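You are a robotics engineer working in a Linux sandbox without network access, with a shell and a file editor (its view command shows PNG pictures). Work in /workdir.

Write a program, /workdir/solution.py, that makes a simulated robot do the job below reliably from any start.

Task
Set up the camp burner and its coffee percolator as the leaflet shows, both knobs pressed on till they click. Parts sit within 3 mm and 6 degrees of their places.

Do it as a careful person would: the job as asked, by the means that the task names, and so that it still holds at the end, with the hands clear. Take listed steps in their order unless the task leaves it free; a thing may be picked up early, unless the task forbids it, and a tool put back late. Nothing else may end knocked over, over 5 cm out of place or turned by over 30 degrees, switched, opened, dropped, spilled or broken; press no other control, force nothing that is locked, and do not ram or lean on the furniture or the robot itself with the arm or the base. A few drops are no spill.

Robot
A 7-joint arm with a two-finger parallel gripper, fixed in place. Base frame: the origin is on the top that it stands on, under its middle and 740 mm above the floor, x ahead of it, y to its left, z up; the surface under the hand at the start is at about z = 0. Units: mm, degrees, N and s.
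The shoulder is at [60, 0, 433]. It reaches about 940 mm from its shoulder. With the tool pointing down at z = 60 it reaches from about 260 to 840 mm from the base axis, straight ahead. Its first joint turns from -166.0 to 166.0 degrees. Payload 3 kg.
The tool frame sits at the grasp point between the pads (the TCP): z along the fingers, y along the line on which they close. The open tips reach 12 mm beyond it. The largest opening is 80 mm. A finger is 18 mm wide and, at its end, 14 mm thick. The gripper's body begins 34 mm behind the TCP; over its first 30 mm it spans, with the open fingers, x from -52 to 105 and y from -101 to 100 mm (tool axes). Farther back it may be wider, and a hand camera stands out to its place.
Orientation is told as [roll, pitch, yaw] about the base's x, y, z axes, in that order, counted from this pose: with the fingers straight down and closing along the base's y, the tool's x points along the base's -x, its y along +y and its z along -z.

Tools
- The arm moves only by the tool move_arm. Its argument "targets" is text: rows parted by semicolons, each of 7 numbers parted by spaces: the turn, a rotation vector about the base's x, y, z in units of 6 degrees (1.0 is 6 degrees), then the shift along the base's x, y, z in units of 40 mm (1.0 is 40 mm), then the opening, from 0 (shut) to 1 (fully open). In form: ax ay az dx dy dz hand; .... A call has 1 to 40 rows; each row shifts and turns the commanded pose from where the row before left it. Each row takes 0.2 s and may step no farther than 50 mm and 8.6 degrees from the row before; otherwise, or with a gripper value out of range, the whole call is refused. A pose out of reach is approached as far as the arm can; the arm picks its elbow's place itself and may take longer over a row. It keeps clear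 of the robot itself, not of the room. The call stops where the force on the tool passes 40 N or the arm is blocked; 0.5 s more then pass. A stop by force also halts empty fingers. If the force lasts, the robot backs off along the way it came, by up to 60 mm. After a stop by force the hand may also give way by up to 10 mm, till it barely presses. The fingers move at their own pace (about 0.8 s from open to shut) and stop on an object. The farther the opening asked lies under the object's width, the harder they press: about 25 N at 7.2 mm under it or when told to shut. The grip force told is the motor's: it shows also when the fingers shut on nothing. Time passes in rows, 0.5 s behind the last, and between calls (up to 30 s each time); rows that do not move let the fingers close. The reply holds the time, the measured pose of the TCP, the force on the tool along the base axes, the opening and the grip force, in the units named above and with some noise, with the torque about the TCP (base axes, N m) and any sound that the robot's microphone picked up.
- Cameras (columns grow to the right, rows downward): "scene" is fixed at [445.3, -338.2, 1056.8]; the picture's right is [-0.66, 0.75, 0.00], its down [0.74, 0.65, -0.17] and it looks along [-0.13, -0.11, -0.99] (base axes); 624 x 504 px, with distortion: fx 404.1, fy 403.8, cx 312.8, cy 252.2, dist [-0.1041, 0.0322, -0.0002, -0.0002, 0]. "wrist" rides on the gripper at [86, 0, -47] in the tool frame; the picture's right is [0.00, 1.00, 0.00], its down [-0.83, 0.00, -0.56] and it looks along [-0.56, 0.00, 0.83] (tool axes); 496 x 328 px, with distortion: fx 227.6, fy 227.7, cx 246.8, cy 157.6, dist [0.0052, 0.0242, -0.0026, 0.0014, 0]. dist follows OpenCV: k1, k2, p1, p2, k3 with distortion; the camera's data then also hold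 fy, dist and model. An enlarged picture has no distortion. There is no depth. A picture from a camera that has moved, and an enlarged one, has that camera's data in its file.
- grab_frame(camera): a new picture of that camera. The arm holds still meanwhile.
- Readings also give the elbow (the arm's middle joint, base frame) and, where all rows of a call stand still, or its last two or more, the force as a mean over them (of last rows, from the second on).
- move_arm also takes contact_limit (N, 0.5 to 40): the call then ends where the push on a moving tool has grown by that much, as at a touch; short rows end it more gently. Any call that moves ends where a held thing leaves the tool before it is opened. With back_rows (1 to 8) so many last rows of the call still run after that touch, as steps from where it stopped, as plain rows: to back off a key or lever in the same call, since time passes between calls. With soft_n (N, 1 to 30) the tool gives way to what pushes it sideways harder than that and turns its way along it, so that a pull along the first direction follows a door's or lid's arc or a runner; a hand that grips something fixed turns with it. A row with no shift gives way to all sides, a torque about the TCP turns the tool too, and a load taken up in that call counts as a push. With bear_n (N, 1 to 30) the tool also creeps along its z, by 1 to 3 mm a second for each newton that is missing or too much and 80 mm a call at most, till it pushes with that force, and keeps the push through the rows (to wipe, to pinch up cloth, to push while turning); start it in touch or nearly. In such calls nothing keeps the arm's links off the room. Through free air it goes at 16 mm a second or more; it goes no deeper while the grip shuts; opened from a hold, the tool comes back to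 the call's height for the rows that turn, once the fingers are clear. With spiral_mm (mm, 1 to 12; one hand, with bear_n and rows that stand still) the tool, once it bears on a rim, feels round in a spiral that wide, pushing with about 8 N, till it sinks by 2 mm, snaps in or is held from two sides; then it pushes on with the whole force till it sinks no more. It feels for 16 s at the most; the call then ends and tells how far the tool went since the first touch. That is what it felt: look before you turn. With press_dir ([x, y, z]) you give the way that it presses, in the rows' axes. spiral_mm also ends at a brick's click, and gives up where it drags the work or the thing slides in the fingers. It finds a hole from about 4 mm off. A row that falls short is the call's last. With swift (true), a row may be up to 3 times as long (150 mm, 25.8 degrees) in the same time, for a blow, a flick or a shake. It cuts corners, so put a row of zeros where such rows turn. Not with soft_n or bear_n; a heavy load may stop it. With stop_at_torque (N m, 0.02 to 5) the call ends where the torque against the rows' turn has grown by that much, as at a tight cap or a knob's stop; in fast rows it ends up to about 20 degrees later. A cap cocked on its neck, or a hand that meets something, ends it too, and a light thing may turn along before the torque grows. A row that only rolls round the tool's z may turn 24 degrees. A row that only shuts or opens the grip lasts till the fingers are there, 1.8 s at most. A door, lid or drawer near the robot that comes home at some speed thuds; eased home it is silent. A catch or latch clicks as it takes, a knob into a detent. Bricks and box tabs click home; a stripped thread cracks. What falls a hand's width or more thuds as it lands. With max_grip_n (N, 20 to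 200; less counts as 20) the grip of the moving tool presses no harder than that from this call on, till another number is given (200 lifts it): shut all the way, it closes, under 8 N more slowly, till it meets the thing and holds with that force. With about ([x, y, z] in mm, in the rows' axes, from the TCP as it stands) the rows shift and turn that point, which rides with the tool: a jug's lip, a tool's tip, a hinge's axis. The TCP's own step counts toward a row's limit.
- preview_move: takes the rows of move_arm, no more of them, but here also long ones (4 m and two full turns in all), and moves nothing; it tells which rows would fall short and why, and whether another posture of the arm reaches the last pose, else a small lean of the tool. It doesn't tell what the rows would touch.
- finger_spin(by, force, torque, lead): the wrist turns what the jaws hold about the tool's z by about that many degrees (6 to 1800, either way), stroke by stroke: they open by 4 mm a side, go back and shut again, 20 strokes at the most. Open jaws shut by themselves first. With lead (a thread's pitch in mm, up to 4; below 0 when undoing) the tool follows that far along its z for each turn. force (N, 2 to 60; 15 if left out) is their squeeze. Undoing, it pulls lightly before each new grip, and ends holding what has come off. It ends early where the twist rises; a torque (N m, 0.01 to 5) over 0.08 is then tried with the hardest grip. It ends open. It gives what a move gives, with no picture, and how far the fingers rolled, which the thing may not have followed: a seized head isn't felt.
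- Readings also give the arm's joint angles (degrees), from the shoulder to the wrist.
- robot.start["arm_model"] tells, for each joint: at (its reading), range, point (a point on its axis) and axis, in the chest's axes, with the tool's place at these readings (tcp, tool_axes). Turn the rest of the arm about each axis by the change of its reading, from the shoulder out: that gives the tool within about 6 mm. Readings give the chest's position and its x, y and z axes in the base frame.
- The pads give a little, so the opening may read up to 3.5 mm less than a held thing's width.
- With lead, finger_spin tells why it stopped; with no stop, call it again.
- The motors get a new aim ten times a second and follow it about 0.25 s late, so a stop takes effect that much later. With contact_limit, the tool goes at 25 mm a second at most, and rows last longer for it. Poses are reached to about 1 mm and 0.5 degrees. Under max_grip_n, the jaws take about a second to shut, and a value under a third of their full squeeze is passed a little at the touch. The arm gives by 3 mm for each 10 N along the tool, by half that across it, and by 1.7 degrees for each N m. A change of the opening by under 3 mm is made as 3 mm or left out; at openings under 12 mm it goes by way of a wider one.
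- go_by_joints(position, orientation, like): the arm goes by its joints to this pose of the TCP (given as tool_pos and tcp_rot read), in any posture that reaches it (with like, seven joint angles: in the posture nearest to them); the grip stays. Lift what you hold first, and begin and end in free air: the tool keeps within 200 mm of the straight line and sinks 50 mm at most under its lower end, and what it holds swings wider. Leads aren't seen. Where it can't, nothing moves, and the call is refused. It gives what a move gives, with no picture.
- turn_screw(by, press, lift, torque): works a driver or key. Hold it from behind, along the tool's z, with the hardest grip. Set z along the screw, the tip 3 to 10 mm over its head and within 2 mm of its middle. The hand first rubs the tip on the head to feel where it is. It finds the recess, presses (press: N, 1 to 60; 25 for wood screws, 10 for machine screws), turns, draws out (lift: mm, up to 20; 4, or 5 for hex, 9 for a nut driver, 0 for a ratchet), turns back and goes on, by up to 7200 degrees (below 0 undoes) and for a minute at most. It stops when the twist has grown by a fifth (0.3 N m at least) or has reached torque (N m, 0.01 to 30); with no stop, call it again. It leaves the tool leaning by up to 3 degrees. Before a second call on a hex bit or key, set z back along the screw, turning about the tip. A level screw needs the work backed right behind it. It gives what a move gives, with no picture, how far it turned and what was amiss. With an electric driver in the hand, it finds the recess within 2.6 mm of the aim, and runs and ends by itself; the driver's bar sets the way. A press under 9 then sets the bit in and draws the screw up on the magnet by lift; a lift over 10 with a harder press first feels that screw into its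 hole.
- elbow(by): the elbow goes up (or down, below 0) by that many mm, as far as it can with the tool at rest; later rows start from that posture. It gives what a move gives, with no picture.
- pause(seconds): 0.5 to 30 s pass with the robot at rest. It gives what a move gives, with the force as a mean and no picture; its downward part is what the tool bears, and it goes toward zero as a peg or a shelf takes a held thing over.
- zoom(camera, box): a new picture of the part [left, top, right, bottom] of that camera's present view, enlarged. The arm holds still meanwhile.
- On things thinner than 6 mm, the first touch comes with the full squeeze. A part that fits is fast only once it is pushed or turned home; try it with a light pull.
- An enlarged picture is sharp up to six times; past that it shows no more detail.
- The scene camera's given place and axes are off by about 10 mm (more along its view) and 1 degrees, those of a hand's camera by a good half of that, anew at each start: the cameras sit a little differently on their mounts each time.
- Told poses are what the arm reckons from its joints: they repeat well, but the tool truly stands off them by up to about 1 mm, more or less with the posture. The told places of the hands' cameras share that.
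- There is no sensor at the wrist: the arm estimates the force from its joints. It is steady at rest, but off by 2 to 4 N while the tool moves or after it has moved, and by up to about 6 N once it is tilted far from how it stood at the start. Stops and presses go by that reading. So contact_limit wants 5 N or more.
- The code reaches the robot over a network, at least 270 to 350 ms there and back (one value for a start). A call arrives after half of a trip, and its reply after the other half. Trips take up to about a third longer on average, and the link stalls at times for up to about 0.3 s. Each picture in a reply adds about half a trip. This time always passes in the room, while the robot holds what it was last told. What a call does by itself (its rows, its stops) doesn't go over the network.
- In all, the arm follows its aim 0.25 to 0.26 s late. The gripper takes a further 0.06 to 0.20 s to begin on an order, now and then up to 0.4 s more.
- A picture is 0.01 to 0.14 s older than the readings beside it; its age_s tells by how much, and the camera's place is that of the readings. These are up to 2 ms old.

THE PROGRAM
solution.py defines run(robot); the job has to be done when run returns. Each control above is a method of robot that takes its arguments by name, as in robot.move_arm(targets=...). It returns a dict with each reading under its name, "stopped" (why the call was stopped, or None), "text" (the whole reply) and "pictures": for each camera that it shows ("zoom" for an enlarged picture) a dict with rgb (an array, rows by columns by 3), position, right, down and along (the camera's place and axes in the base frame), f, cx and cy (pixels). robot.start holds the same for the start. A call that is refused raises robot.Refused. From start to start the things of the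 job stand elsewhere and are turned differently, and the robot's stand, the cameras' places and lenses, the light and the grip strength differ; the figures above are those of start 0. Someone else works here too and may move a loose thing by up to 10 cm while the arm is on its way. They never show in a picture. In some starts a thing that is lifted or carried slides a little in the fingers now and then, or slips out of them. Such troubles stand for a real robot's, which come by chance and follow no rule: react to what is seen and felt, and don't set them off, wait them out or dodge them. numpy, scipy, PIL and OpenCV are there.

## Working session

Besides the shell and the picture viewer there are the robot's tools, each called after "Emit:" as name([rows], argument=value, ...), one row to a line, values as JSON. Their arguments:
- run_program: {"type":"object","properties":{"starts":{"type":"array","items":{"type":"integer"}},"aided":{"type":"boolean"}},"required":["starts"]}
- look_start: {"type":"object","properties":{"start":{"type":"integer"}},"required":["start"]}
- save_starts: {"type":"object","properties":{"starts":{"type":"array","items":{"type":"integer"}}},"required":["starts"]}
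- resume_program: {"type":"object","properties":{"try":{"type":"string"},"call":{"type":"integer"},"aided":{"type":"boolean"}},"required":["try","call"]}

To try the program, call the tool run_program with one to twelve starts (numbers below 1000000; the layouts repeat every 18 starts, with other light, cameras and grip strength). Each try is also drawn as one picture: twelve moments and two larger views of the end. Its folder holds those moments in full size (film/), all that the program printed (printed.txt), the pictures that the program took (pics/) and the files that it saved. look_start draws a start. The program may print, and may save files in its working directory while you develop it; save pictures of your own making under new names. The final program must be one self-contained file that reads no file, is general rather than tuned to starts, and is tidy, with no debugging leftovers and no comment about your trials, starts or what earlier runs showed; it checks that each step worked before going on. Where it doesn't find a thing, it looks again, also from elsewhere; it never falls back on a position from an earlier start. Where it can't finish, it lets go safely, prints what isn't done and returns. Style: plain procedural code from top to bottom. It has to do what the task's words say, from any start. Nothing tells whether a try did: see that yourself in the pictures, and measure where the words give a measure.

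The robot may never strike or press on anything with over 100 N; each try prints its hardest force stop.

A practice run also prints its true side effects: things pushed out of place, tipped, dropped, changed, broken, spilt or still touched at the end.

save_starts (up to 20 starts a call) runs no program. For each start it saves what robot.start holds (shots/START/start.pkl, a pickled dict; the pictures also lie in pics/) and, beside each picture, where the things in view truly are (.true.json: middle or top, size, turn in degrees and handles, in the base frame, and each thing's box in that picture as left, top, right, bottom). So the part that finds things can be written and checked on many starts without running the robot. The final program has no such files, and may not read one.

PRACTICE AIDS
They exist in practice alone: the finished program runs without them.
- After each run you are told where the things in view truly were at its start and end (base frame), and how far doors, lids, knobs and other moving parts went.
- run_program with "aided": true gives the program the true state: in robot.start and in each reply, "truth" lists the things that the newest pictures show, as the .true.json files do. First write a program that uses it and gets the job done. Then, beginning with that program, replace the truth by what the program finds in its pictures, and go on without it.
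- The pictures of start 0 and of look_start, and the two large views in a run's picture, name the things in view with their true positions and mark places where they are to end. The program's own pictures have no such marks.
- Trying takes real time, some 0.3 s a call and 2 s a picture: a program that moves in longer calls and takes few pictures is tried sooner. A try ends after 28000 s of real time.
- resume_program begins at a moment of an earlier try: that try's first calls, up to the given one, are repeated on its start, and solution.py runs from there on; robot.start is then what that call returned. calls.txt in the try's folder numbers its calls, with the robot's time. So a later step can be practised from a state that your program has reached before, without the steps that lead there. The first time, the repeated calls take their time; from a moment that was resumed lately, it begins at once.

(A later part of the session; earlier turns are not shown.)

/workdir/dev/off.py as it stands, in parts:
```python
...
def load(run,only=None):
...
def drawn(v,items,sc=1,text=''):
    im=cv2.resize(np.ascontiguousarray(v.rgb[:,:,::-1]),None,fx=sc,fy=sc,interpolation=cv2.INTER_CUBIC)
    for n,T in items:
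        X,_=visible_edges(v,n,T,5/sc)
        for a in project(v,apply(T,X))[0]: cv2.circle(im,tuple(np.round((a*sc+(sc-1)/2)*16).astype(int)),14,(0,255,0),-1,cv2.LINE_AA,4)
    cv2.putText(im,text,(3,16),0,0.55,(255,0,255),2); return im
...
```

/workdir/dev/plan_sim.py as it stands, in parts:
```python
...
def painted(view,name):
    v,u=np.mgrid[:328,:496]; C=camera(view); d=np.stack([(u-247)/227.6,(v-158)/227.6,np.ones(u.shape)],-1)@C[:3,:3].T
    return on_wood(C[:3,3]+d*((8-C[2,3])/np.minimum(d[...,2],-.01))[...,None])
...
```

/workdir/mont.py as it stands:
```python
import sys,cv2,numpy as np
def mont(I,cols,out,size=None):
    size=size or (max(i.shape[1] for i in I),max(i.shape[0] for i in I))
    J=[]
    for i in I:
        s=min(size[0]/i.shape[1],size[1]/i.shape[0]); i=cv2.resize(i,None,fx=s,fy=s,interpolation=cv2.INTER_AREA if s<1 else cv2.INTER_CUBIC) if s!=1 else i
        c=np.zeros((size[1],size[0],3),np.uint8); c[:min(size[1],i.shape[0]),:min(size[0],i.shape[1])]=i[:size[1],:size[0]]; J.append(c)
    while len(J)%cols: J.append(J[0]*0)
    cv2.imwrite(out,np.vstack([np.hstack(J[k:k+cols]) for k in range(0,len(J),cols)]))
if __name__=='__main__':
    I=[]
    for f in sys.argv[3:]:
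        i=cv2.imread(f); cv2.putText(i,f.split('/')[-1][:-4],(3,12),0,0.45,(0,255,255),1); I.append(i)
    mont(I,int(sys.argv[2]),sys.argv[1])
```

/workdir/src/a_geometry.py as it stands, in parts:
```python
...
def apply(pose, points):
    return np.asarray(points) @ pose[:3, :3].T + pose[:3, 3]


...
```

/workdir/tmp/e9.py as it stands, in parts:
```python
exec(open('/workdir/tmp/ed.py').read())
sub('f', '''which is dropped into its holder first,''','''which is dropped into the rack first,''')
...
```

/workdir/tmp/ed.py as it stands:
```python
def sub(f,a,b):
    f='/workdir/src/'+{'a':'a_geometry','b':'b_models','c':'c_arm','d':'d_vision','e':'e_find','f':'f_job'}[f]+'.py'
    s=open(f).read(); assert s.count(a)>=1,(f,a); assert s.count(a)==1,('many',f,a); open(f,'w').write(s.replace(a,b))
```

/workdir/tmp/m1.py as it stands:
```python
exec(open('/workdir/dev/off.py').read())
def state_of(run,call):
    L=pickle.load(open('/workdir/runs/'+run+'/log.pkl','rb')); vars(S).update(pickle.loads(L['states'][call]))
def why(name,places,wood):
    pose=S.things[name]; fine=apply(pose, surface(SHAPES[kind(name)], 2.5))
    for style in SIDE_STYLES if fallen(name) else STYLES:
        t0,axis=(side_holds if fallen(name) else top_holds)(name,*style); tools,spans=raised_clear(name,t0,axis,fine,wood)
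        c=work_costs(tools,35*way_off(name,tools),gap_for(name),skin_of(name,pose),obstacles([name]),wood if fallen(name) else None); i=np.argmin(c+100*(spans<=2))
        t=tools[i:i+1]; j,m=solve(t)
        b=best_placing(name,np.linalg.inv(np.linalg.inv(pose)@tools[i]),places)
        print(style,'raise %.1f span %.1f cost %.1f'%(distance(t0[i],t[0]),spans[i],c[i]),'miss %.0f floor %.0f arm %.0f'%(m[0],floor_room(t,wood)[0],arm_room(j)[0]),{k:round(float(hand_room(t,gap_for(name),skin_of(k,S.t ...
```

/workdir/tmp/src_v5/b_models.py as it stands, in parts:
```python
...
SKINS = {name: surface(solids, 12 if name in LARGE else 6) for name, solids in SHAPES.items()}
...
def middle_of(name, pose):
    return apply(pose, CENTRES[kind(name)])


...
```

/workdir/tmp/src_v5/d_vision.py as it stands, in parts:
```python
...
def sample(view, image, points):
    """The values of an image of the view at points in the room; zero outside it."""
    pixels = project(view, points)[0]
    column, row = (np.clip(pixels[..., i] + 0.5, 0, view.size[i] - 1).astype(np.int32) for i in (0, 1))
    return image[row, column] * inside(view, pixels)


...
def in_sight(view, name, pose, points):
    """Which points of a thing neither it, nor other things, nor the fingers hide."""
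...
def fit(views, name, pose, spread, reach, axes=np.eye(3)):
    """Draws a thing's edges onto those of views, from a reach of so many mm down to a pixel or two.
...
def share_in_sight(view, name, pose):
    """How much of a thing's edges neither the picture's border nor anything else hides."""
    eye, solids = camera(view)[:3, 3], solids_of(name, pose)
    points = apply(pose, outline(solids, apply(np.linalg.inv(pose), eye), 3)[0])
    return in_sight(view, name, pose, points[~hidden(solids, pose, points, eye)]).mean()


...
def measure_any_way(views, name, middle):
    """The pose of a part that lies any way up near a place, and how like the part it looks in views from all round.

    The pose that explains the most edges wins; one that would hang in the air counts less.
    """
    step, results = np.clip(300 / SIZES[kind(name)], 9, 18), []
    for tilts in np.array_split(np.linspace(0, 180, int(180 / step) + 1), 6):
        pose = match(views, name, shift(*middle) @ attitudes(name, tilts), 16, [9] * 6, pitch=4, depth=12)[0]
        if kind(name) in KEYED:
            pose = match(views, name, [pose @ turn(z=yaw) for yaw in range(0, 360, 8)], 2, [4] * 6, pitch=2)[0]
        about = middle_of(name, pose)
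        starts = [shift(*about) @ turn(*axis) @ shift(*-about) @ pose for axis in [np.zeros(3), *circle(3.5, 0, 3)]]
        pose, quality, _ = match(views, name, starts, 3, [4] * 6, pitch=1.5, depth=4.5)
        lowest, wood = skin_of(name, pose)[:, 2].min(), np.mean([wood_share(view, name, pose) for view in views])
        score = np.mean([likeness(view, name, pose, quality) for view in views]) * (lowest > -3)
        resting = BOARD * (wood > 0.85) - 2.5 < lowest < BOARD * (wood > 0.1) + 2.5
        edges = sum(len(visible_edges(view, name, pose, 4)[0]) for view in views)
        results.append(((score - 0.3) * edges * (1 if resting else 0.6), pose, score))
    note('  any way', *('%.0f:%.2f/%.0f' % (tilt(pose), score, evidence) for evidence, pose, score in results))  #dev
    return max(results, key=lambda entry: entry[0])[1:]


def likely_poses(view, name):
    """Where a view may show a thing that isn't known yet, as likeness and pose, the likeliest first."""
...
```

```bash
cd /workdir; for s in 0 1 2 3 4 5 6 7 8 9; do echo "== $s"; grep -E "DROP|RESULT|located|PUSH|put down|hardest press|passed its limit" runs/047_start$s/log.txt | sed -E 's/ +/ /g; s/([0-9]\.[0-9]{2})[0-9]+/\1/' | cut -d' ' -f2,4- | cut -c1-125 | awk '{k=$4" "$5; if(k==p && $4=="located"){n++} else {if(n) print "   +"n" more"; n=0; print}; p=k}' | head -32; done
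```

```text
== 0
409.1 c207 p66 DROP pot [ 103. -304. 62.] from burner 189
413.2 c210 p66 put down pot [ 104. -303. 8.] 0.93 lean 0 low 8
503.5 c225 p73 located pot 0.74 [ 104. -304. 67.] err [ 0.7 -0.3 0.4] tilt 0/0 yaw -0
   +1 more
741.9 c279 p89 RESULT pot True
884.2 c342 p104 DROP spreader plate [ 321. -196. 205.] from burner 330
888.4 c345 p104 put down spreader plate [ 297. -130. 8.] 0.91 lean 0 low 8
940.5 c360 p111 located spreader plate 0.74 [ 327. -197. 11.] err [-0.8 -0.4 0.1] tilt 9/9
2153 p117 RESULT spreader plate True
2261 p126 DROP lid knob [ 119. -680. 172.] from burner 199
2265 p126 put down lid knob [ 27. -784. 7.] 1.27 lean 20 low 1
2328 p133 located lid knob 0.61 [ 175. -677. 19.] err [ 0.1 0.1 -0.2] tilt 180/180
2407 p138 put down lid knob [ 292. -427. 57.] 16.18 lean 88 low 40
2487 p142 located lid knob 0.42 [ 280. -422. 21.] err [ 4.4 -0.4 -1.5] tilt 164/180
2505 p142 located lid knob 0.00 [ 308. -422. 21.] err [34.6 10.8 -6.5] tilt 70/180 WRONG
2522 p142 located lid knob 0.00 [ 300. -403. 21.] err [ 49.1 14.3 -12.9] tilt 7/180 WRONG
2545 p142 located lid knob 0.42 [ 280. -394. 21.] err [ 4.4 -0.4 -1.5] tilt 164/180
2562 p142 located lid knob 0.77 [ 260. -403. 21.] err [-0.3 -0.2 -0.2] tilt 180/180
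2762 p155 located lid knob 0.61 [ 304. -439. 18.] err [-0.8 0.5 -0. ] tilt 180/180
2867 p158 put down lid knob [ 281. -331. 47.] 14.86 lean 87 low 30
2961 p164 located lid knob 0.57 [ 261. -295. 20.] err [0.1 0.3 0.2] tilt 179/180
3091 p171 put down lid knob [ 286. -198. 42.] 14.63 lean 91 low 24
3153 p176 located lid knob 0.55 [ 246. -165. 20.] err [-0. 0.7 -0.1] tilt 179/180
3245 p183 put down lid knob [ 286. -202. 47.] 14.87 lean 88 low 30
3317 p188 located lid knob 0.60 [ 255. -191. 20.] err [-0.4 0.1 0.1] tilt 180/180
3406 p195 put down lid knob [ 280. -184. 43.] 14.73 lean 92 low 25
3469 p200 located lid knob 0.51 [ 257. -154. 20.] err [-0.5 0.1 -0. ] tilt 180/180
3544 p207 put down lid knob [ 252. -162. 47.] 14.80 lean 87 low 29
3606 p212 located lid knob 0.48 [ 221. -135. 20.] err [-0.4 0.3 -0.2] tilt 180/180
3676 p219 put down lid knob [ 246. -158. 47.] 14.84 lean 87 low 29
3716 p224 located lid knob 0.64 [ 178. -186. 18.] err [-0.3 -0.1 0.1] tilt 1/0
3792 p233 RESULT lid knob True
== 1
264.0 c134 p44 put down pump stem [275. 222. 0.] 0.95 lean 0 low 0
584.2 c310 p87 DROP basket [693. 397. 104.] from burner 302
587.9 c313 p87 put down basket [715. 416. 8.] 1.02 lean 0 low 8
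650.2 c328 p94 located basket 0.79 [692. 400. 23.] err [-0.2 0.1 0.6] tilt 0/0
705.2 c352 p100 RESULT basket True
777.5 c391 p109 DROP lid [665. 234. 62.] from burner 182
781.4 c394 p109 put down lid [664. 234. 8.] 0.83 lean 0 low 8
821.1 c408 p115 located lid 0.76 [665. 233. 19.] err [-0. -0.5 0.7] tilt 0/0
892.6 c432 p121 RESULT lid True
919.0 c446 p124 DROP lid knob [291. -49. 62.] from burner 299
923.1 c449 p124 put down lid knob [291. -48. 8.] 0.98 lean 0 low 8
959.4 c463 p130 located lid knob 0.61 [291. -51. 19.] err [ 0.4 -0.6 0.4] tilt 5/0
1976 p137 RESULT lid knob True
== 2
169.2 c83 p32 put down pump stem [377. -76. 0.] 0.83 lean 0 low 0
172.1 c85 p32 DROP pump stem [355. -94. 37.] from burner 138
234.0 c103 p39 located pump stem 0.23 [338. -70. 20.] err [-90.3 -24.1 16.8] tilt 101/101 WRONG
   +11 more
781.3 c312 p107 RESULT pump stem False
== 3
454.8 c229 p68 DROP pump stem [ 95. -631. 216.] from burner 143
458.7 c232 p68 put down pump stem [ 93. -638. 8.] 0.83 lean 0 low 8
523.5 c247 p75 located pump stem 0.00 [ 106. -587. 23.] err [-74.5 83.8 -13. ] tilt 6/101 WRONG
   +11 more
924.2 c313 p102 put down pump stem [ 102. -664. 15.] 1.90 lean 17 low 8
2612 p109 located pump stem 0.76 [ 102. -664. 65.] err [ 0.4 -0.6 0.8] tilt 0/0
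2703 p117 RESULT pump stem True
2864 p127 located basket 0.86 [ 186. -162. 28.] err [0.5 0.2 0.4] tilt 0/0
2976 p136 DROP spreader plate [ 287. -205. 119.] from burner 329
2980 p136 put down spreader plate [ 283. -199. 7.] 0.90 lean 0 low 7
3083 p143 located spreader plate 0.72 [ 288. -207. 9.] err [-0.2 -0.4 0.1] tilt 0/0
3147 p149 RESULT spreader plate True
3231 p158 DROP lid knob [ 75. -701. 120.] from burner 216
3235 p158 put down lid knob [ 74. -701. 8.] 0.83 lean 0 low 8
3271 p162 located lid knob 0.00 [ 75. -702. 21.] err [ 34.7 -30.3 -11.7] tilt 72/180 WRONG
3278 p162 located lid knob 0.00 [ 103. -702. 21.] err [ 78.5 -16.2 -7.1] tilt 69/180 WRONG
3284 p162 located lid knob 0.00 [ 95. -682. 21.] err [68. 24.3 -4. ] tilt 31/180 WRONG
3293 p162 located lid knob 0.00 [ 75. -674. 21.] err [36.2 36.1 -0.3] tilt 26/180 WRONG
3302 p162 located lid knob 0.27 [ 55. -682. 21.] err [ 9.1 0. 10.4] tilt 73/180 WRONG
3310 p162 located lid knob 0.77 [ 47. -702. 21.] err [ 0.6 -0.6 0.6] tilt 179/180
3393 p167 put down lid knob [ 84. -677. 47.] 15.30 lean 87 low 29
3448 p172 located lid knob 0.59 [ 31. -672. 20.] err [ 1. -0. 0.6] tilt 142/142
3482 p179 put down lid knob [ 83. -673. 42.] 15.14 lean 92 low 24
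3553 p184 located lid knob 0.64 [ 15. -683. 19.] err [ 0.4 -0.6 0.1] tilt 104/104
3589 p191 put down lid knob [ 88. -682. 42.] 7.38 lean 34 low 32
3660 p196 located lid knob 0.66 [ 94. -682. 19.] err [ 0.7 -0.8 0.9] tilt 1/0
3742 p205 RESULT lid knob True
== 4
403.8 c210 p62 DROP pot [ 292. -144. 100.] from burner 171
407.6 c213 p62 put down pot [ 289. -141. 9.] 0.97 lean 1 low 8
501.0 c228 p69 located pot 0.76 [ 292. -144. 67.] err [ 0.5 -0.4 0.2] tilt 0/0 yaw 1
574.0 c252 p75 RESULT pot True
601.2 c266 p78 DROP pump stem [ 477. -415. 61.] from burner 191
605.1 c269 p78 put down pump stem [ 477. -416. 6.] 0.92 lean 17 low -1
667.2 c284 p85 located pump stem 0.14 [ 464. -426. 68.] err [ 37.3 127.8 41.2] tilt 78/101 WRONG
   +10 more
2902 p118 located pump stem 0.00 [ 355. -472. 19.] err [-102.6 69.8 -4.7] tilt 10/101 WRONG
3136 p127 located pump stem 0.59 [ 445. -558. 21.] err [ 0.1 -1.3 0.5] tilt 101/101
3189 p132 put down pump stem [ 519. -388. 10.] 1.69 lean 4 low 8
3347 p139 located pump stem 0.78 [ 518. -388. 66.] err [ 0.3 -0. -0.3] tilt 0/0
3428 p147 RESULT pump stem True
3592 p163 DROP lid [ 430. -121. 226.] from burner 106
3596 p163 put down lid [392. -45. 8.] 0.83 lean 0 low 8
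3661 p169 located lid 0.80 [ 427. -110. 15.] err [ 1.2 0.1 -0.5] tilt 12/12
3750 p175 RESULT lid True
== 5
285.9 c138 p47 put down pot [ 59. -338. 0.] 0.83 lean 0 low 0
563.7 c294 p85 DROP pump stem [ 202. -737. 121.] from burner 254
567.8 c297 p85 put down pump stem [ 202. -737. 7.] 0.83 lean 0 low 7
633.9 c312 p92 located pump stem 0.58 [ 202. -739. 65.] err [ 1.1 -0.7 0. ] tilt 0/0
692.8 c336 p98 RESULT pump stem True
728.8 c354 p102 DROP basket [ 327. -233. 188.] from burner 282
732.8 c357 p102 put down basket [281. -85. 4.] 1.32 lean 7 low -0
799.7 c372 p109 located basket 0.50 [ 327. -233. 29.] err [-0.2 0. 0.5] tilt 0/0
866.1 c396 p115 RESULT basket True
949.0 c417 p127 located spreader plate 0.00 [ 371. -196. 11.] err [-1.4 0.6 -9.1] tilt 171/9 WRONG
   +8 more
2415 p141 located spreader plate 0.00 [ 448. -209. 15.] err [ 59.7 -35. -5. ] tilt 165/9 WRONG
2460 p144 located spreader plate 0.20 [ 430. -260. 15.] err [ 53.4 -74.1 0.3] tilt 158/9 WRONG
2730 p161 located spreader plate 0.00 [ 383. -212. 14.] err [-2. -6. -7.2] tilt 159/9 WRONG
2900 p174 located spreader plate 0.20 [426. -80. 15.] err [ 48.7 107.1 13.9] tilt 143/9 WRONG
2997 p181 located spreader plate 0.15 [ 397. -453. 15.] err [ 24. -254.7 14.9] tilt 159/9 WRONG
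3098 p188 located spreader plate 0.00 [ 426. -319. 15.] err [ 50.6 -119.8 -8.4] tilt 158/9 WRONG
3181 p195 located spreader plate 0.00 [ 412. -176. 14.] err [ 2.2 1.9 -12.1] tilt 169/9 WRONG
3303 p206 located spreader plate 0.19 [ 435. -236. 15.] err [ 54.5 -53.9 0.9] tilt 161/9 WRONG
3378 p213 located spreader plate 0.19 [ 436. -450. 14.] err [ 58.7 -254.4 0.5] tilt 163/9 WRONG
3440 p220 located spreader plate 0.00 [ 375. -185. 15.] err [-1.6 0.9 -7.9] tilt 168/9 WRONG
3561 p235 located spreader plate 0.00 [ 496. -274. 15.] err [116.1 -91.5 -8.7] tilt 143/9 WRONG
3629 p242 located spreader plate 0.16 [ 454. -184. 14.] err [62.3 -3.9 15. ] tilt 162/9 WRONG
3788 p261 located spreader plate 0.20 [ 427. -165. 15.] err [25.1 9.1 14.1] tilt 147/9 WRONG
4070 p297 located spreader plate 0.16 [ 433. -154. 14.] err [45.5 47.5 17.4] tilt 161/9 WRONG
4135 p304 located spreader plate 0.43 [ 390. -193. 15.] err [-0.2 0.2 0.6] tilt 9/9
4289 p324 located spreader plate 0.00 [ 474. -240. 15.] err [ 94.4 -59.9 -10.2] tilt 162/9 WRONG
4401 p338 located spreader plate 0.00 [ 432. -130. 16.] err [42.8 54. -8.4] tilt 175/9 WRONG
4460 p345 located spreader plate 0.19 [ 428. -402. 14.] err [ 51. -218. -1.6] tilt 161/9 WRONG
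4602 p363 located spreader plate 0.00 [ 398. -210. 15.] err [-1.2 -3.5 -7. ] tilt 166/9
4831 p389 located spreader plate 0.00 [423. -60. 15.] err [ 47.6 116.8 -10.4] tilt 160/9 WRONG
4867 p393 RESULT spreader plate False
== 6
256.8 c115 p45 located burner cap 0.92 [ 191. -242. 15.] err [-0.1 -0.1 0.4] tilt 0/0
502.6 c249 p78 DROP pump stem [ 298. -102. 211.] from burner 177
506.4 c252 p78 put down pump stem [220. -72. 4.] 2.16 lean 12 low -1
543.3 c262 p82 located pump stem 0.23 [296. -94. 68.] err [-80.1 84.2 43.3] tilt 96/80 WRONG
   +8 more
3159 p129 located pump stem 0.54 [ 365. -156. 21.] err [-0.6 -0.5 0.3] tilt 80/80
3257 p137 located lid 0.78 [ 602. -303. 19.] err [-0.1 -0.5 0.4] tilt 0/0
3304 p145 RESULT pump stem False
== 7
381.2 c203 p62 DROP pot [ 356. -135. 105.] from burner 129
384.9 c206 p62 put down pot [ 324. -104. 8.] 1.31 lean 0 low 8
479.3 c221 p69 located pot 0.77 [ 358. -135. 67.] err [0.7 0.4 0.2] tilt 0/0 yaw -0
554.0 c245 p75 RESULT pot True
583.1 c259 p78 DROP pump stem [ 551. -313. 160.] from burner 143
586.8 c262 p78 put down pump stem [ 551. -313. 8.] 0.83 lean 0 low 8
652.1 c278 p85 located pump stem 0.66 [ 549. -311. 66.] err [ 0.6 -0.1 0.5] tilt 0/0
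717.7 c302 p91 RESULT pump stem True
744.4 c316 p94 DROP basket [304. 48. 111.] from burner 295
748.3 c319 p94 put down basket [263. 42. 8.] 2.74 lean 0 low 8
819.7 c334 p101 located basket 0.65 [302. 48. 29.] err [1.2 0.5 0.2] tilt 0/0
888.4 c358 p107 RESULT basket True
== 8
472.0 c242 p72 DROP pump stem [ 162. -707. 120.] from burner 224
476.3 c245 p72 put down pump stem [ 163. -708. 8.] 0.83 lean 0 low 8
537.9 c260 p79 located pump stem 0.64 [ 162. -708. 66.] err [ 0.3 -0.6 -0.8] tilt 0/0
599.7 c284 p85 RESULT pump stem True
680.0 c322 p94 DROP spreader plate [ 240. -375. 218.] from burner 158
684.7 c325 p94 put down spreader plate [ 300. -140. 7.] 0.85 lean 0 low 7
731.1 c340 p101 located spreader plate 0.50 [ 244. -375. 13.] err [ 0.7 -0.3 0.4] tilt 18/17
792.3 c364 p107 RESULT spreader plate True
819.6 c378 p110 put down lid [ 287. -316. 8.] 0.83 lean 0 low 7
857.1 c391 p115 located lid 0.55 [ 287. -314. 19.] err [ 0.8 -0.6 -0.3] tilt 0/0
952.4 c429 p124 DROP lid knob [ 152. -617. 207.] from burner 133
956.5 c432 p124 put down lid knob [ 189. -807. 8.] 1.31 lean 0 low 8
996.2 c446 p130 located lid knob 0.55 [ 155. -613. 19.] err [ 0.8 -0.8 0.8] tilt 1/0
2064 p137 RESULT lid knob True
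== 9
137.5 c59 p30 located gas knob 0.79 [ 234. -737. 14.] err [0.9 0.1 0.3] tilt 0/0
478.4 c247 p76 DROP pump stem [ 148. -555. 227.] from burner 83
482.3 c250 p76 put down pump stem [ 95. -633. 8.] 0.83 lean 0 low 8
542.1 c264 p82 located pump stem 0.19 [ 147. -555. 68.] err [ 90.1 -37.3 45.3] tilt 86/101 WRONG
   +10 more
942.0 c323 p108 put down pump stem [ 119. -633. 15.] 1.67 lean 16 low 8
2655 p115 located pump stem 0.77 [ 117. -633. 66.] err [ 1.1 0.1 -0.2] tilt 0/0
2742 p123 RESULT pump stem True
2843 p132 DROP spreader plate [ 351. -182. 217.] from burner 342
2850 p132 put down spreader plate [ 311. -142. 8.] 1.08 lean 0 low 8
2931 p139 located spreader plate 0.73 [ 351. -217. 12.] err [ 0.4 0.3 -0.1] tilt 0/0
2996 p145 RESULT spreader plate True
3030 p148 DROP lid [ 342. -315. 82.] from burner 229
3033 p148 put down lid [ 342. -314. 8.] 0.83 lean 0 low 8
3114 p153 located lid 0.77 [ 341. -315. 19.] err [0.2 0.9 0.1] tilt 0/0
3189 p159 RESULT lid True
```

```bash
cd /workdir && grep -n "spreader" runs/047_start5/log.txt | head -24 | cut -c1-170; sed -n '/RESULT basket/,+22p' runs/047_start5/log.txt | cut -c1-170; cat tmp/pic.py
```

```text
17:  51.1  138 c24 p11  zoom for spreader plate 0.76
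18:  51.1  141 c25 p12   seen spreader plate 0.80 err [ 0.8 -1.3  0.1] tilt 9/9
257: 736.4 1365 c360 p103   TRUTH MOVED spreader plate [370.0, -195.0, 11.0] -> [390.0, -186.0, 8.0] tilt 9
286: 873.7 1713 c400 p117 look spreader plate 0.18 err [-10.7  -1.8   3.7] tilt 15/9 WRONG
287: 873.7 1713 c400 p117 LOSE spreader plate [ 371. -196.   11.]
288: 873.7 1737 c400 p117  zoom for spreader plate 0.83
290: 873.7 1760 c401 p118  zoom for spreader plate 0.56
292: 873.7 1781 c402 p119  zoom for spreader plate 0.55
295: 901.6 1833 c405 p121  zoom for spreader plate 0.88
297: 901.6 1851 c406 p122  zoom for spreader plate 0.54
299: 901.6 1874 c407 p123  zoom for spreader plate 0.49
305: 949.0 1958 c417 p127 located spreader plate 0.00 [ 371. -196.   11.] err [-1.4  0.6 -9.1] tilt 171/9 WRONG
307: 949.0 1992 c417 p127 located spreader plate 0.00 [ 399. -196.   11.] err [-1.4  0.6 -9.1] tilt 171/9 WRONG
309: 949.0 2019 c417 p127 located spreader plate 0.00 [ 391. -177.   11.] err [-1.4  0.6 -9.1] tilt 171/9 WRONG
311: 949.0 2059 c417 p127 located spreader plate 0.00 [ 371. -168.   11.] err [-1.4  0.6 -9.1] tilt 171/9 WRONG
313: 949.0 2088 c417 p127 located spreader plate 0.20 [ 351. -177.   11.] err [-21.6   2.3  18. ] tilt 163/9 WRONG
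315: 949.0 2122 c417 p127 located spreader plate 0.16 [ 343. -196.   11.] err [-32.    0.2  20. ] tilt 135/9 WRONG
317: 949.0 2153 c417 p127 located spreader plate 0.00 [ 351. -216.   11.] err [-47.6 -44.4 -10.1] tilt 131/9 WRONG
319: 949.0 2175 c417 p127 located spreader plate 0.29 [ 371. -224.   11.] err [ -5.4 -56.1  11.3] tilt 141/9 WRONG
321: 949.0 2192 c417 p127 located spreader plate 0.30 [ 391. -216.   11.] err [  3.8 -11.4  12. ] tilt 160/9 WRONG
323: 985.0 2239 c420 p128  zoom for spreader plate 0.78
325: 985.0 2257 c421 p129  zoom for spreader plate 0.57
327: 985.0 2266 c422 p130  zoom for spreader plate 0.55
330:1016.7 2300 c426 p132  zoom for spreader plate 0.48
 866.1 1704 c396 p115 RESULT basket True
 866.1 1705 c396 p115 travel [ 413. -196.  248.] 25
 873.7 1713 c400 p117 look spreader plate 0.18 err [-10.7  -1.8   3.7] tilt 15/9 WRONG
 873.7 1713 c400 p117 LOSE spreader plate [ 371. -196.   11.]
 873.7 1737 c400 p117  zoom for spreader plate 0.83
 873.7 1760 c401 p118   any way 9:0.00/-51 20:0.00/-52 68:0.00/-51 127:0.00/-37 162:0.00/-37 170:0.00/-37
 873.7 1760 c401 p118  zoom for spreader plate 0.56
 873.7 1781 c402 p119   any way 28:0.00/-49 49:0.00/-48 89:0.15/-34 105:0.00/-39 133:0.31/1 159:0.30/-0
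 873.7 1781 c402 p119  zoom for spreader plate 0.55
 873.7 1801 c403 p120   any way 32:0.00/-47 45:0.29/-2 100:0.00/-43 108:0.00/-39 140:0.00/-35 169:0.00/-35
 873.7 1802 c403 p120 travel [ 413. -196.  292.] 7
 901.6 1833 c405 p121  zoom for spreader plate 0.88
 901.6 1851 c406 p122   any way 9:0.00/-52 17:0.00/-52 92:0.31/1 128:0.00/-37 163:0.00/-37 170:0.00/-38
 901.6 1851 c406 p122  zoom for spreader plate 0.54
 901.6 1874 c407 p123   any way 29:0.00/-51 66:0.00/-49 102:0.00/-46 101:0.00/-47 142:0.27/-6 163:0.00/-37
 901.6 1874 c407 p123  zoom for spreader plate 0.49
 901.6 1893 c408 p124   any way 23:0.00/-51 51:0.00/-52 88:0.00/-42 127:0.00/-38 157:0.00/-37 158:0.00/-37
 901.6 1893 c408 p124 travel [ 333. -196.  201.] 11
 931.3 1900 c411 p125 travel [ 389. -229.  201.] 23
 938.3 1905 c414 p126 travel [ 390. -164.  201.] 41
 949.0 1958 c417 p127   any way 9:0.00/-144 37:0.00/-141 75:0.00/-138 130:0.00/-104 167:0.00/-103 171:0.00/-102
 949.0 1958 c417 p127 located spreader plate 0.00 [ 371. -196.   11.] err [-1.4  0.6 -9.1] tilt 171/9 WRONG
 949.0 1992 c417 p127   any way 9:0.00/-144 31:0.00/-141 72:0.00/-139 130:0.00/-104 167:0.00/-103 171:0.00/-102
import sys,glob,os
sys.path.insert(0,'/workdir')
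from mont import mont
run=sys.argv[1]; files=[f for f in sorted(glob.glob(f'/workdir/runs/{run}/pics/*.png'),key=lambda f:int(os.path.basename(f).split('_')[0])) if not os.path.basename(f).startswith('000')]
os.system('python3 /workdir/mont.py /workdir/tmp/m.png %s %s'%(sys.argv[2],' '.join(files[int(n)-1] for n in sys.argv[3:])))
```

```bash
cd /workdir && python3 tmp/pic.py 047_start5 3 116 117 118 125 126 127
```

```text
(no output)
```

View /workdir/tmp/m.png

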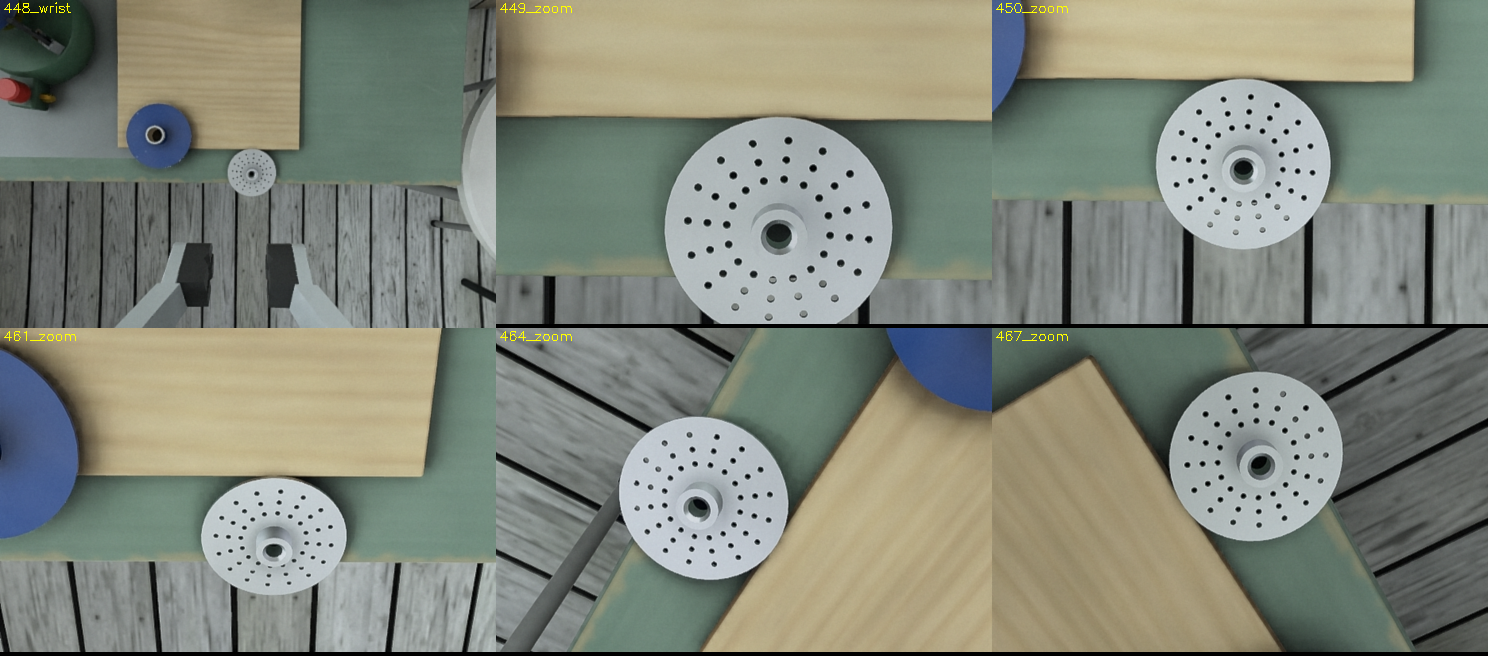

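```bash
cd /workdir && python3 - <<'E'
exec(open('/workdir/tmp/ed.py').read())
sub('d',"* (lowest > -3)","* (lowest > -8)")
E
for s in 2 3 6 9; do echo "== $s"; sed -n '/DROP pump stem/,$p' runs/047_start$s/log.txt | grep -v "travel" | awk '/RESULT pump/{print; exit} {print}' | sed -E 's/ +/ /g; s/([0-9]\.[0-9]{2})[0-9]+/\1/' | awk '/located/ && / 0\.[0-3]/ {n++; next} /any way/ {last=$0; next} {if(n) print "  ("n" poor located)"; n=0; print}' | cut -d' ' -f2,4- | cut -c1-120 | head -42; done
```

```text
== 2
172.1 c85 p32 DROP pump stem [355. -94. 37.] from burner 138
175.8 c88 p32 LOST pump stem
175.8 c88 p32 LOSE pump stem [355. -95. 68.]
179.8 c91 p33 TRUTH MOVED pump stem [287.0, -136.0, 68.0] -> [433.0, -44.0, 14.0] tilt 101
179.8 c91 p33 zoom for pump stem 0.71
179.8 c92 p34 zoom for pump stem 0.55
179.8 c93 p35 zoom for pump stem 0.52
 poor located)
304.4 c115 p43 zoom for pump stem 0.79
304.4 c116 p44 zoom for pump stem 0.54
338.2 c120 p46 zoom for pump stem 0.63
338.2 c121 p47 zoom for pump stem 0.63
338.2 c122 p48 zoom for pump stem 0.49
 poor located)
403.1 c135 p53 zoom for pump stem 0.70
403.1 c136 p54 zoom for pump stem 0.49
403.1 c137 p55 zoom for pump stem 0.49
441.5 c141 p57 zoom for pump stem 0.70
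 poor located)
511.0 c155 p63 look pump stem 0.66 err [-0.4 0.5 0.4] tilt 100/101
516.2 c159 p65 look burner head 0.89 err [-0.3 0. -0.5] tilt 0/0
516.2 c159 p65 hold burner head cost 4.6 (30, 0, 21) of 32 
523.1 c163 p66 look burner head 0.92 err [-0.4 0.2 -0.2] tilt 0/0
529.1 c166 p66 down [ 0.3 0.1 -0. -0. 0.4 0.1]
530.8 c167 p66 shut 47.0
533.2 c168 p66 lifted 47.0
539.2 c171 p67 in hand burner head q 0.88 0.88 [-0.2 -0.1 -0.3 -0. 0.1 -0. ] [-0.2 -0.1 -0.3 -0.1 0.1 -0. ] err [-0.7 -0
539.2 c172 p68 target burner q 0.96 [-0.5 0. 0.1 0. -0. 0. ]
544.8 c175 p68 entry [-0.2 0.2 -0.4 -0.3 -0.2 0.1]
546.9 c176 p68 < move_arm [458.8, -186.8, 63.6] [-1.7, 0.5, 0.8] 47.0 row 5: touch
546.9 c176 p68 sunk [ 0. -0.4 -0.1 0.4 -0.2 0. ] [-1.7 0.5 0.8] 47.0 False
550.9 c179 p69 check burner head q 0.90 0 [ 0.4 -0.1 -0.3 -0. 0. -0. ] err [-0.2 0. -0.3] tilt 0/0
557.5 c183 p71 look burner cap 0.93 err [-0.1 -0.6 -0.2] tilt 21/21
557.5 c183 p71 hold burner cap cost 1.8 (0, 0, 18) of 48 
565.5 c187 p72 look burner cap 0.98 err [-0.3 -0.6 -0. ] tilt 21/21
571.1 c190 p72 down [ 0.1 -0.3 -0.3 -0.3 -0.1 0.4]
572.8 c191 p72 shut 49.1
575.2 c192 p72 lifted 49.1
582.2 c195 p73 in hand burner cap q 0.65 0.81 [-0.1 -0.1 0.2 -0.1 0.1 0. ] [-0.2 -0. 0.8 -0.2 0.9 -0. ] err [-0.4 -0.7 0
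582.2 c196 p74 target burner head q 0.84 [ 0.2 -0.2 -0.1 0. 0. -0. ]
587.6 c199 p74 entry [-0. 0.1 1.2 -0.2 -0.3 -0.3]
589.4 c200 p74 < move_arm [457.0, -185.8, 69.5] [-2.2, -1.0, 1.4] 49.1 row 4: touch
== 3
454.8 c229 p68 DROP pump stem [ 95. -631. 216.] from burner 143
456.1 c230 p68 < move_arm [94.1, -631.5, 331.0] [1.1, -0.5, -0.8] 20.5 heard: thud
458.7 c232 p68 put down pump stem [ 93. -638. 8.] 0.83 lean 0 low 8
458.7 c232 p68 LOST pump stem
458.7 c232 p68 LOSE pump stem [ 95. -631. 68.]
463.0 c235 p69 TRUTH MOVED pump stem [93.0, -638.0, 68.0] -> [170.0, -669.0, 22.0] tilt 101
463.0 c235 p69 zoom for pump stem 0.60
463.0 c236 p70 zoom for pump stem 0.50
463.0 c237 p71 zoom for pump stem 0.39
 poor located)
666.6 c271 p83 zoom for pump stem 0.74
666.6 c272 p84 zoom for pump stem 0.62
666.6 c273 p85 zoom for pump stem 0.50
720.5 c277 p87 zoom for pump stem 0.54
720.5 c278 p88 zoom for pump stem 0.53
806.9 c285 p91 zoom for pump stem 0.75
806.9 c286 p92 zoom for pump stem 0.63
806.9 c287 p93 zoom for pump stem 0.69
874.6 c297 p97 located pump stem 0.48 [ 170. -669. 20.] err [ 0.8 -0.1 -0.3] tilt 101/101
894.6 c301 p99 look pump stem 0.41 err [ 1.2 -0.8 -0.7] tilt 101/101
902.1 c304 p101 look pump stem 0.38 err [ 1.2 -0.7 -0.8] tilt 101/101
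902.1 c304 p101 hold pump stem cost 6.3 (30, 0, 0) of 2 lean 16
914.2 c308 p102 look pump stem 0.49 err [ 0.1 -0.4 -0.6] tilt 101/101
920.2 c311 p102 down [-0.6 -0.7 -0.9 -0.1 0.1 -0. ]
921.7 c312 p102 shut 5.9
924.2 c313 p102 lifted 5.9
924.2 c313 p102 put down pump stem [ 102. -664. 15.] 1.90 lean 17 low 8
939.3 c317 p102 < move_arm [118.6, -659.1, 95.8] [-2.0, 0.0, 0.5] 5.9 row 8: touch
946.7 c320 p102 LOSE pump stem [ 118. -659. 68.]
952.7 c323 p103 TRUTH MOVED pump stem [170.0, -669.0, 22.0] -> [102.0, -664.0, 68.0] tilt 0
952.7 c323 p103 zoom for pump stem 0.77
952.7 c324 p104 zoom for pump stem 0.53
952.7 c325 p105 zoom for pump stem 0.45
2612 p109 located pump stem 0.76 [ 102. -664. 65.] err [ 0.4 -0.6 0.8] tilt 0/0
2629 p111 look pump stem 0.93 err [ 0.5 -0.8 -0.4] tilt 0/0
2640 p113 look pump stem 0.96 err [ 0.5 -0.9 -0.5] tilt 0/0
2646 p113 hold pump stem cost 1.8 (0, 0, 9) of 155 
2656 p114 look pump stem 0.80 err [ 0.4 -0.6 -0.3] tilt 0/0
2661 p114 down [-0.8 0.6 0.3 0.1 0.2 0.2]
2662 p114 shut 6.3
2665 p114 lifted 6.3
2680 p115 in hand pump stem q 0.86 0.86 [ 0.3 -0.3 0.1 0. 0.2 -0. ] [ 0.3 -0.3 0.3 0. 0.4 0. ] err [ 0.8 -0.2 0.2] tilt 
== 6
502.6 c249 p78 DROP pump stem [ 298. -102. 211.] from burner 177
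503.9 c250 p78 < move_arm [297.2, -88.1, 322.8] [-1.6, 0.3, -1.9] 20.3 heard: thud
506.4 c252 p78 put down pump stem [220. -72. 4.] 2.16 lean 12 low -1
506.4 c252 p78 LOST pump stem
506.4 c252 p78 LOSE pump stem [296. -94. 68.]
508.8 c254 p79 TRUTH MOVED pump stem [220.0, -59.0, 64.0] -> [365.0, -167.0, 42.0] tilt 80
 poor located)
615.0 c268 p84 zoom for pump stem 0.52
615.0 c269 p85 zoom for pump stem 0.48
615.0 c270 p86 zoom for pump stem 0.46
665.7 c274 p88 zoom for pump stem 0.49
706.0 c278 p90 zoom for pump stem 0.44
789.8 c285 p93 zoom for pump stem 0.51
789.8 c286 p94 zoom for pump stem 0.51
876.0 c293 p97 zoom for pump stem 0.43
917.7 c297 p99 zoom for pump stem 0.55
917.7 c298 p100 zoom for pump stem 0.45
962.1 c302 p102 zoom for pump stem 0.52
962.1 c303 p103 zoom for pump stem 0.51
2662 p105 zoom for pump stem 0.52
2681 p106 zoom for pump stem 0.46
2730 p108 zoom for pump stem 0.46
2756 p109 zoom for pump stem 0.42
2805 p111 zoom for pump stem 0.53
2825 p112 zoom for pump stem 0.33
2835 p113 zoom for pump stem 0.46
2881 p115 zoom for pump stem 0.51
2902 p116 zoom for pump stem 0.49
2913 p117 zoom for pump stem 0.49
2961 p119 zoom for pump stem 0.49
2983 p120 zoom for pump stem 0.42
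2994 p121 zoom for pump stem 0.39
3065 p123 zoom for pump stem 0.61
3086 p124 zoom for pump stem 0.45
3100 p125 zoom for pump stem 0.52
 poor located)
3175 p131 look lid 0.09 err [-0. 0.6 0. ] tilt 0/0
3175 p131 LOSE lid [ 602. -304. 19.]
3177 p132 look pump stem 0.54 err [-0.3 -0.3 0.2] tilt 81/80
3195 p133 zoom for lid 0.92
3257 p137 located lid 0.78 [ 602. -303. 19.] err [-0.1 -0.5 0.4] tilt 0/0
3274 p139 look pump stem 0.56 err [-0.1 -0.2 0.1] tilt 81/80
== 9
478.4 c247 p76 DROP pump stem [ 148. -555. 227.] from burner 83
479.7 c248 p76 < move_arm [145.5, -555.7, 341.0] [-0.2, -0.9, 0.2] 20.0 heard: thud
482.3 c250 p76 put down pump stem [ 95. -633. 8.] 0.83 lean 0 low 8
482.3 c250 p76 LOST pump stem
482.3 c250 p76 LOSE pump stem [ 147. -555. 68.]
487.3 c253 p77 TRUTH MOVED pump stem [94.0, -633.0, 68.0] -> [58.0, -534.0, 14.0] tilt 101
487.3 c253 p77 zoom for pump stem 0.71
487.3 c254 p78 zoom for pump stem 0.53
 poor located)
577.5 c267 p83 zoom for pump stem 0.51
618.3 c271 p85 zoom for pump stem 0.66
618.3 c272 p86 zoom for pump stem 0.59
618.3 c273 p87 zoom for pump stem 0.54
 poor located)
718.9 c286 p92 zoom for pump stem 0.73
718.9 c287 p93 zoom for pump stem 0.58
718.9 c288 p94 zoom for pump stem 0.48
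818.3 c295 p97 zoom for pump stem 0.66
818.3 c296 p98 zoom for pump stem 0.53
818.3 c297 p99 zoom for pump stem 0.48
891.6 c307 p103 located pump stem 0.62 [ 66. -538. 20.] err [ 0.6 0. -0.7] tilt 101/101
913.5 c311 p105 look pump stem 0.49 err [ 0.3 -0. -0.5] tilt 100/101
920.4 c314 p107 look pump stem 0.50 err [ 0.3 -0.2 -0.5] tilt 100/101
920.4 c314 p107 hold pump stem cost 5.8 (30, 0, 0) of 2 lean 15
932.3 c318 p108 look pump stem 0.53 err [ 0.2 -0.2 -0.5] tilt 100/101
938.2 c321 p108 down [-0.1 0.7 -0.4 -0.2 0.1 0.1]
939.6 c322 p108 shut 6.0
942.0 c323 p108 lifted 6.0
942.0 c323 p108 put down pump stem [ 119. -633. 15.] 1.67 lean 16 low 8
963.9 c328 p108 < move_arm [130.9, -622.8, 96.7] [-2.2, -0.5, 0.1] 6.0 row 8: touch
971.5 c331 p108 LOSE pump stem [ 131. -622. 68.]
977.9 c334 p109 TRUTH MOVED pump stem [58.0, -534.0, 14.0] -> [116.0, -633.0, 68.0] tilt 0
977.9 c334 p109 zoom for pump stem 0.81
977.9 c335 p110 zoom for pump stem 0.56
977.9 c336 p111 zoom for pump stem 0.58
 poor located)
2673 p117 look pump stem 0.95 err [ 1. -0.2 -0.5] tilt 0/0
2681 p119 look pump stem 0.95 err [ 1.1 -0.2 -0.6] tilt 0/0
2684 p119 hold pump stem cost 1.8 (0, 0, 13) of 165 
2695 p120 look pump stem 0.86 err [ 0.9 -0.1 -0.3] tilt 0/0
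2700 p120 down [ 0.2 -0.1 0.4 0. -0.1 -0. ]
2701 p120 shut 6.4
```

```bash
cd /workdir && cat > tmp/x4.py <<'E'
exec(open('/workdir/tmp/m1.py').read())
import time
name='pump stem'; ims=[]
for run,call,nums,lost in (('047_start3',299,(69,70,83,95,99),235),('047_start9',309,(77,78,86,92,101),253),('047_start2',153,(33,34,43,53,63),91),('047_start6',-1,(79,84,123,127,132),254)):
    L=pickle.load(open(f'/workdir/runs/{run}/log.pkl','rb')); true=L['things'][name] if call<0 else pickle.loads(L['states'][call])['things'][name]
    V=load(run,only=nums); state_of(run,lost)
    for v in V:
        pose,q,_=fit([v],name,true,[1,1,1,1,1,1],2); 
        skin=SKINS[name]; skin=skin[in_sight(v,name,pose,apply(pose,skin))]; col=sample(v,painted(v,name),apply(pose,skin*[.9,.9,1])).mean() if len(skin) else 0
        txt='%s p%d q %.2f col %.2f share %.2f'%(run[-1],v.number,q,col,share_in_sight(v,name,pose)); t=time.time()
        if v.wide: txt2=[(round(s,2),int(np.linalg.norm(middle_of(name,p)-middle_of(name,true))),int(np.degrees(np.arccos(p[:3,2]@true[:3,2])))) for s,p in likely_poses(v,name)[:4]]
        else: p,s=measure_any_way([v],name,middle_of(name,true)+[3,3,0]); txt2=(round(s,2),int(np.linalg.norm(middle_of(name,p)-middle_of(name,true))),int(np.degrees(np.arccos(min(1,p[:3,2]@true[:3,2])))))
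        print(txt,txt2,'%.0fs'%(time.time()-t),flush=True); ims.append(cv2.resize(drawn(v,[(name,pose)] if v.wide else [],1,txt),(372,246)))
cv2.imwrite('/workdir/tmp/m.png',np.vstack([np.hstack(ims[i:i+5]) for i in range(0,20,5)]))
E
python3 tmp/x4.py
```

```text
3 p69 q 0.77 col 0.53 share 0.88 [(np.float64(0.54), 105, 27), (0.39, 127, 68), (np.float64(0.44), 287, 143), (np.float64(0.32), 274, 118)] 26s
3 p70 q 0.56 col 0.39 share 0.69 (np.float64(0.0), 27, 68) 4s
3 p83 q 0.73 col 0.58 share 1.00 [(0.74, 2, 1), (0.62, 215, 76), (np.float64(0.51), 129, 64), (np.float64(0.44), 287, 153)] 29s
3 p95 q 0.57 col 0.42 share 1.00 (np.float64(0.43), 10, 1) 5s
3 p99 q 0.50 col 0.36 share 1.00 (np.float64(0.39), 11, 1) 5s
9 p77 q 0.74 col 0.95 share 1.00 [(0.71, 7, 0), (np.float64(0.5), 105, 157), (0.53, 80, 75), (np.float64(0.32), 55, 69)] 28s
9 p78 q 0.57 col 0.98 share 1.00 (np.float64(0.0), 11, 148) 6s
9 p86 q 0.52 col 0.84 share 1.00 (np.float64(0.0), 27, 65) 5s
9 p92 q 0.58 col 0.97 share 0.89 [(0.73, 8, 2), (0.57, 111, 157), (0.58, 235, 157), (0.48, 97, 101)] 32s
9 p101 q 0.59 col 0.91 share 1.00 (np.float64(0.6), 0, 0) 5s
2 p33 q 0.74 col 1.00 share 1.00 [(0.71, 5, 1), (0.55, 136, 113), (0.52, 98, 111), (np.float64(0.28), 117, 129)] 21s
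2 p34 q 0.61 col 1.00 share 1.00 (np.float64(0.54), 0, 1) 4s
2 p43 q 0.81 col 0.96 share 1.00 [(0.79, 8, 1), (np.float64(0.54), 132, 67), (np.float64(0.37), 89, 5), (np.float64(0.24), 109, 21)] 26s
2 p53 q 0.74 col 0.99 share 1.00 [(0.7, 6, 0), (np.float64(0.54), 137, 116), (np.float64(0.49), 130, 60), (np.float64(0.33), 198, 10)] 27s
2 p63 q 0.67 col 1.00 share 1.00 (np.float64(0.0), 21, 131) 4s
6 p79 q 0.71 col 0.58 share 0.99 [(np.float64(0.28), 291, 83), (np.float64(0.22), 295, 173), (np.float64(0.16), 264, 146), (np.float64(0.15), 280, 165)] 20s
6 p84 q 0.73 col 0.54 share 0.49 [(0.52, 174, 62), (np.float64(0.48), 222, 146), (0.46, 165, 132), (np.float64(0.23), 239, 163)] 26s
6 p123 q 0.72 col 0.52 share 0.99 [(0.64, 24, 22), (0.52, 106, 42), (0.75, 139, 140), (0.42, 169, 69)] 20s
6 p127 q 0.60 col 0.47 share 1.00 (np.float64(0.41), 1, 5) 5s
6 p132 q 0.59 col 0.52 share 1.00 (np.float64(0.62), 10, 0) 5s
```

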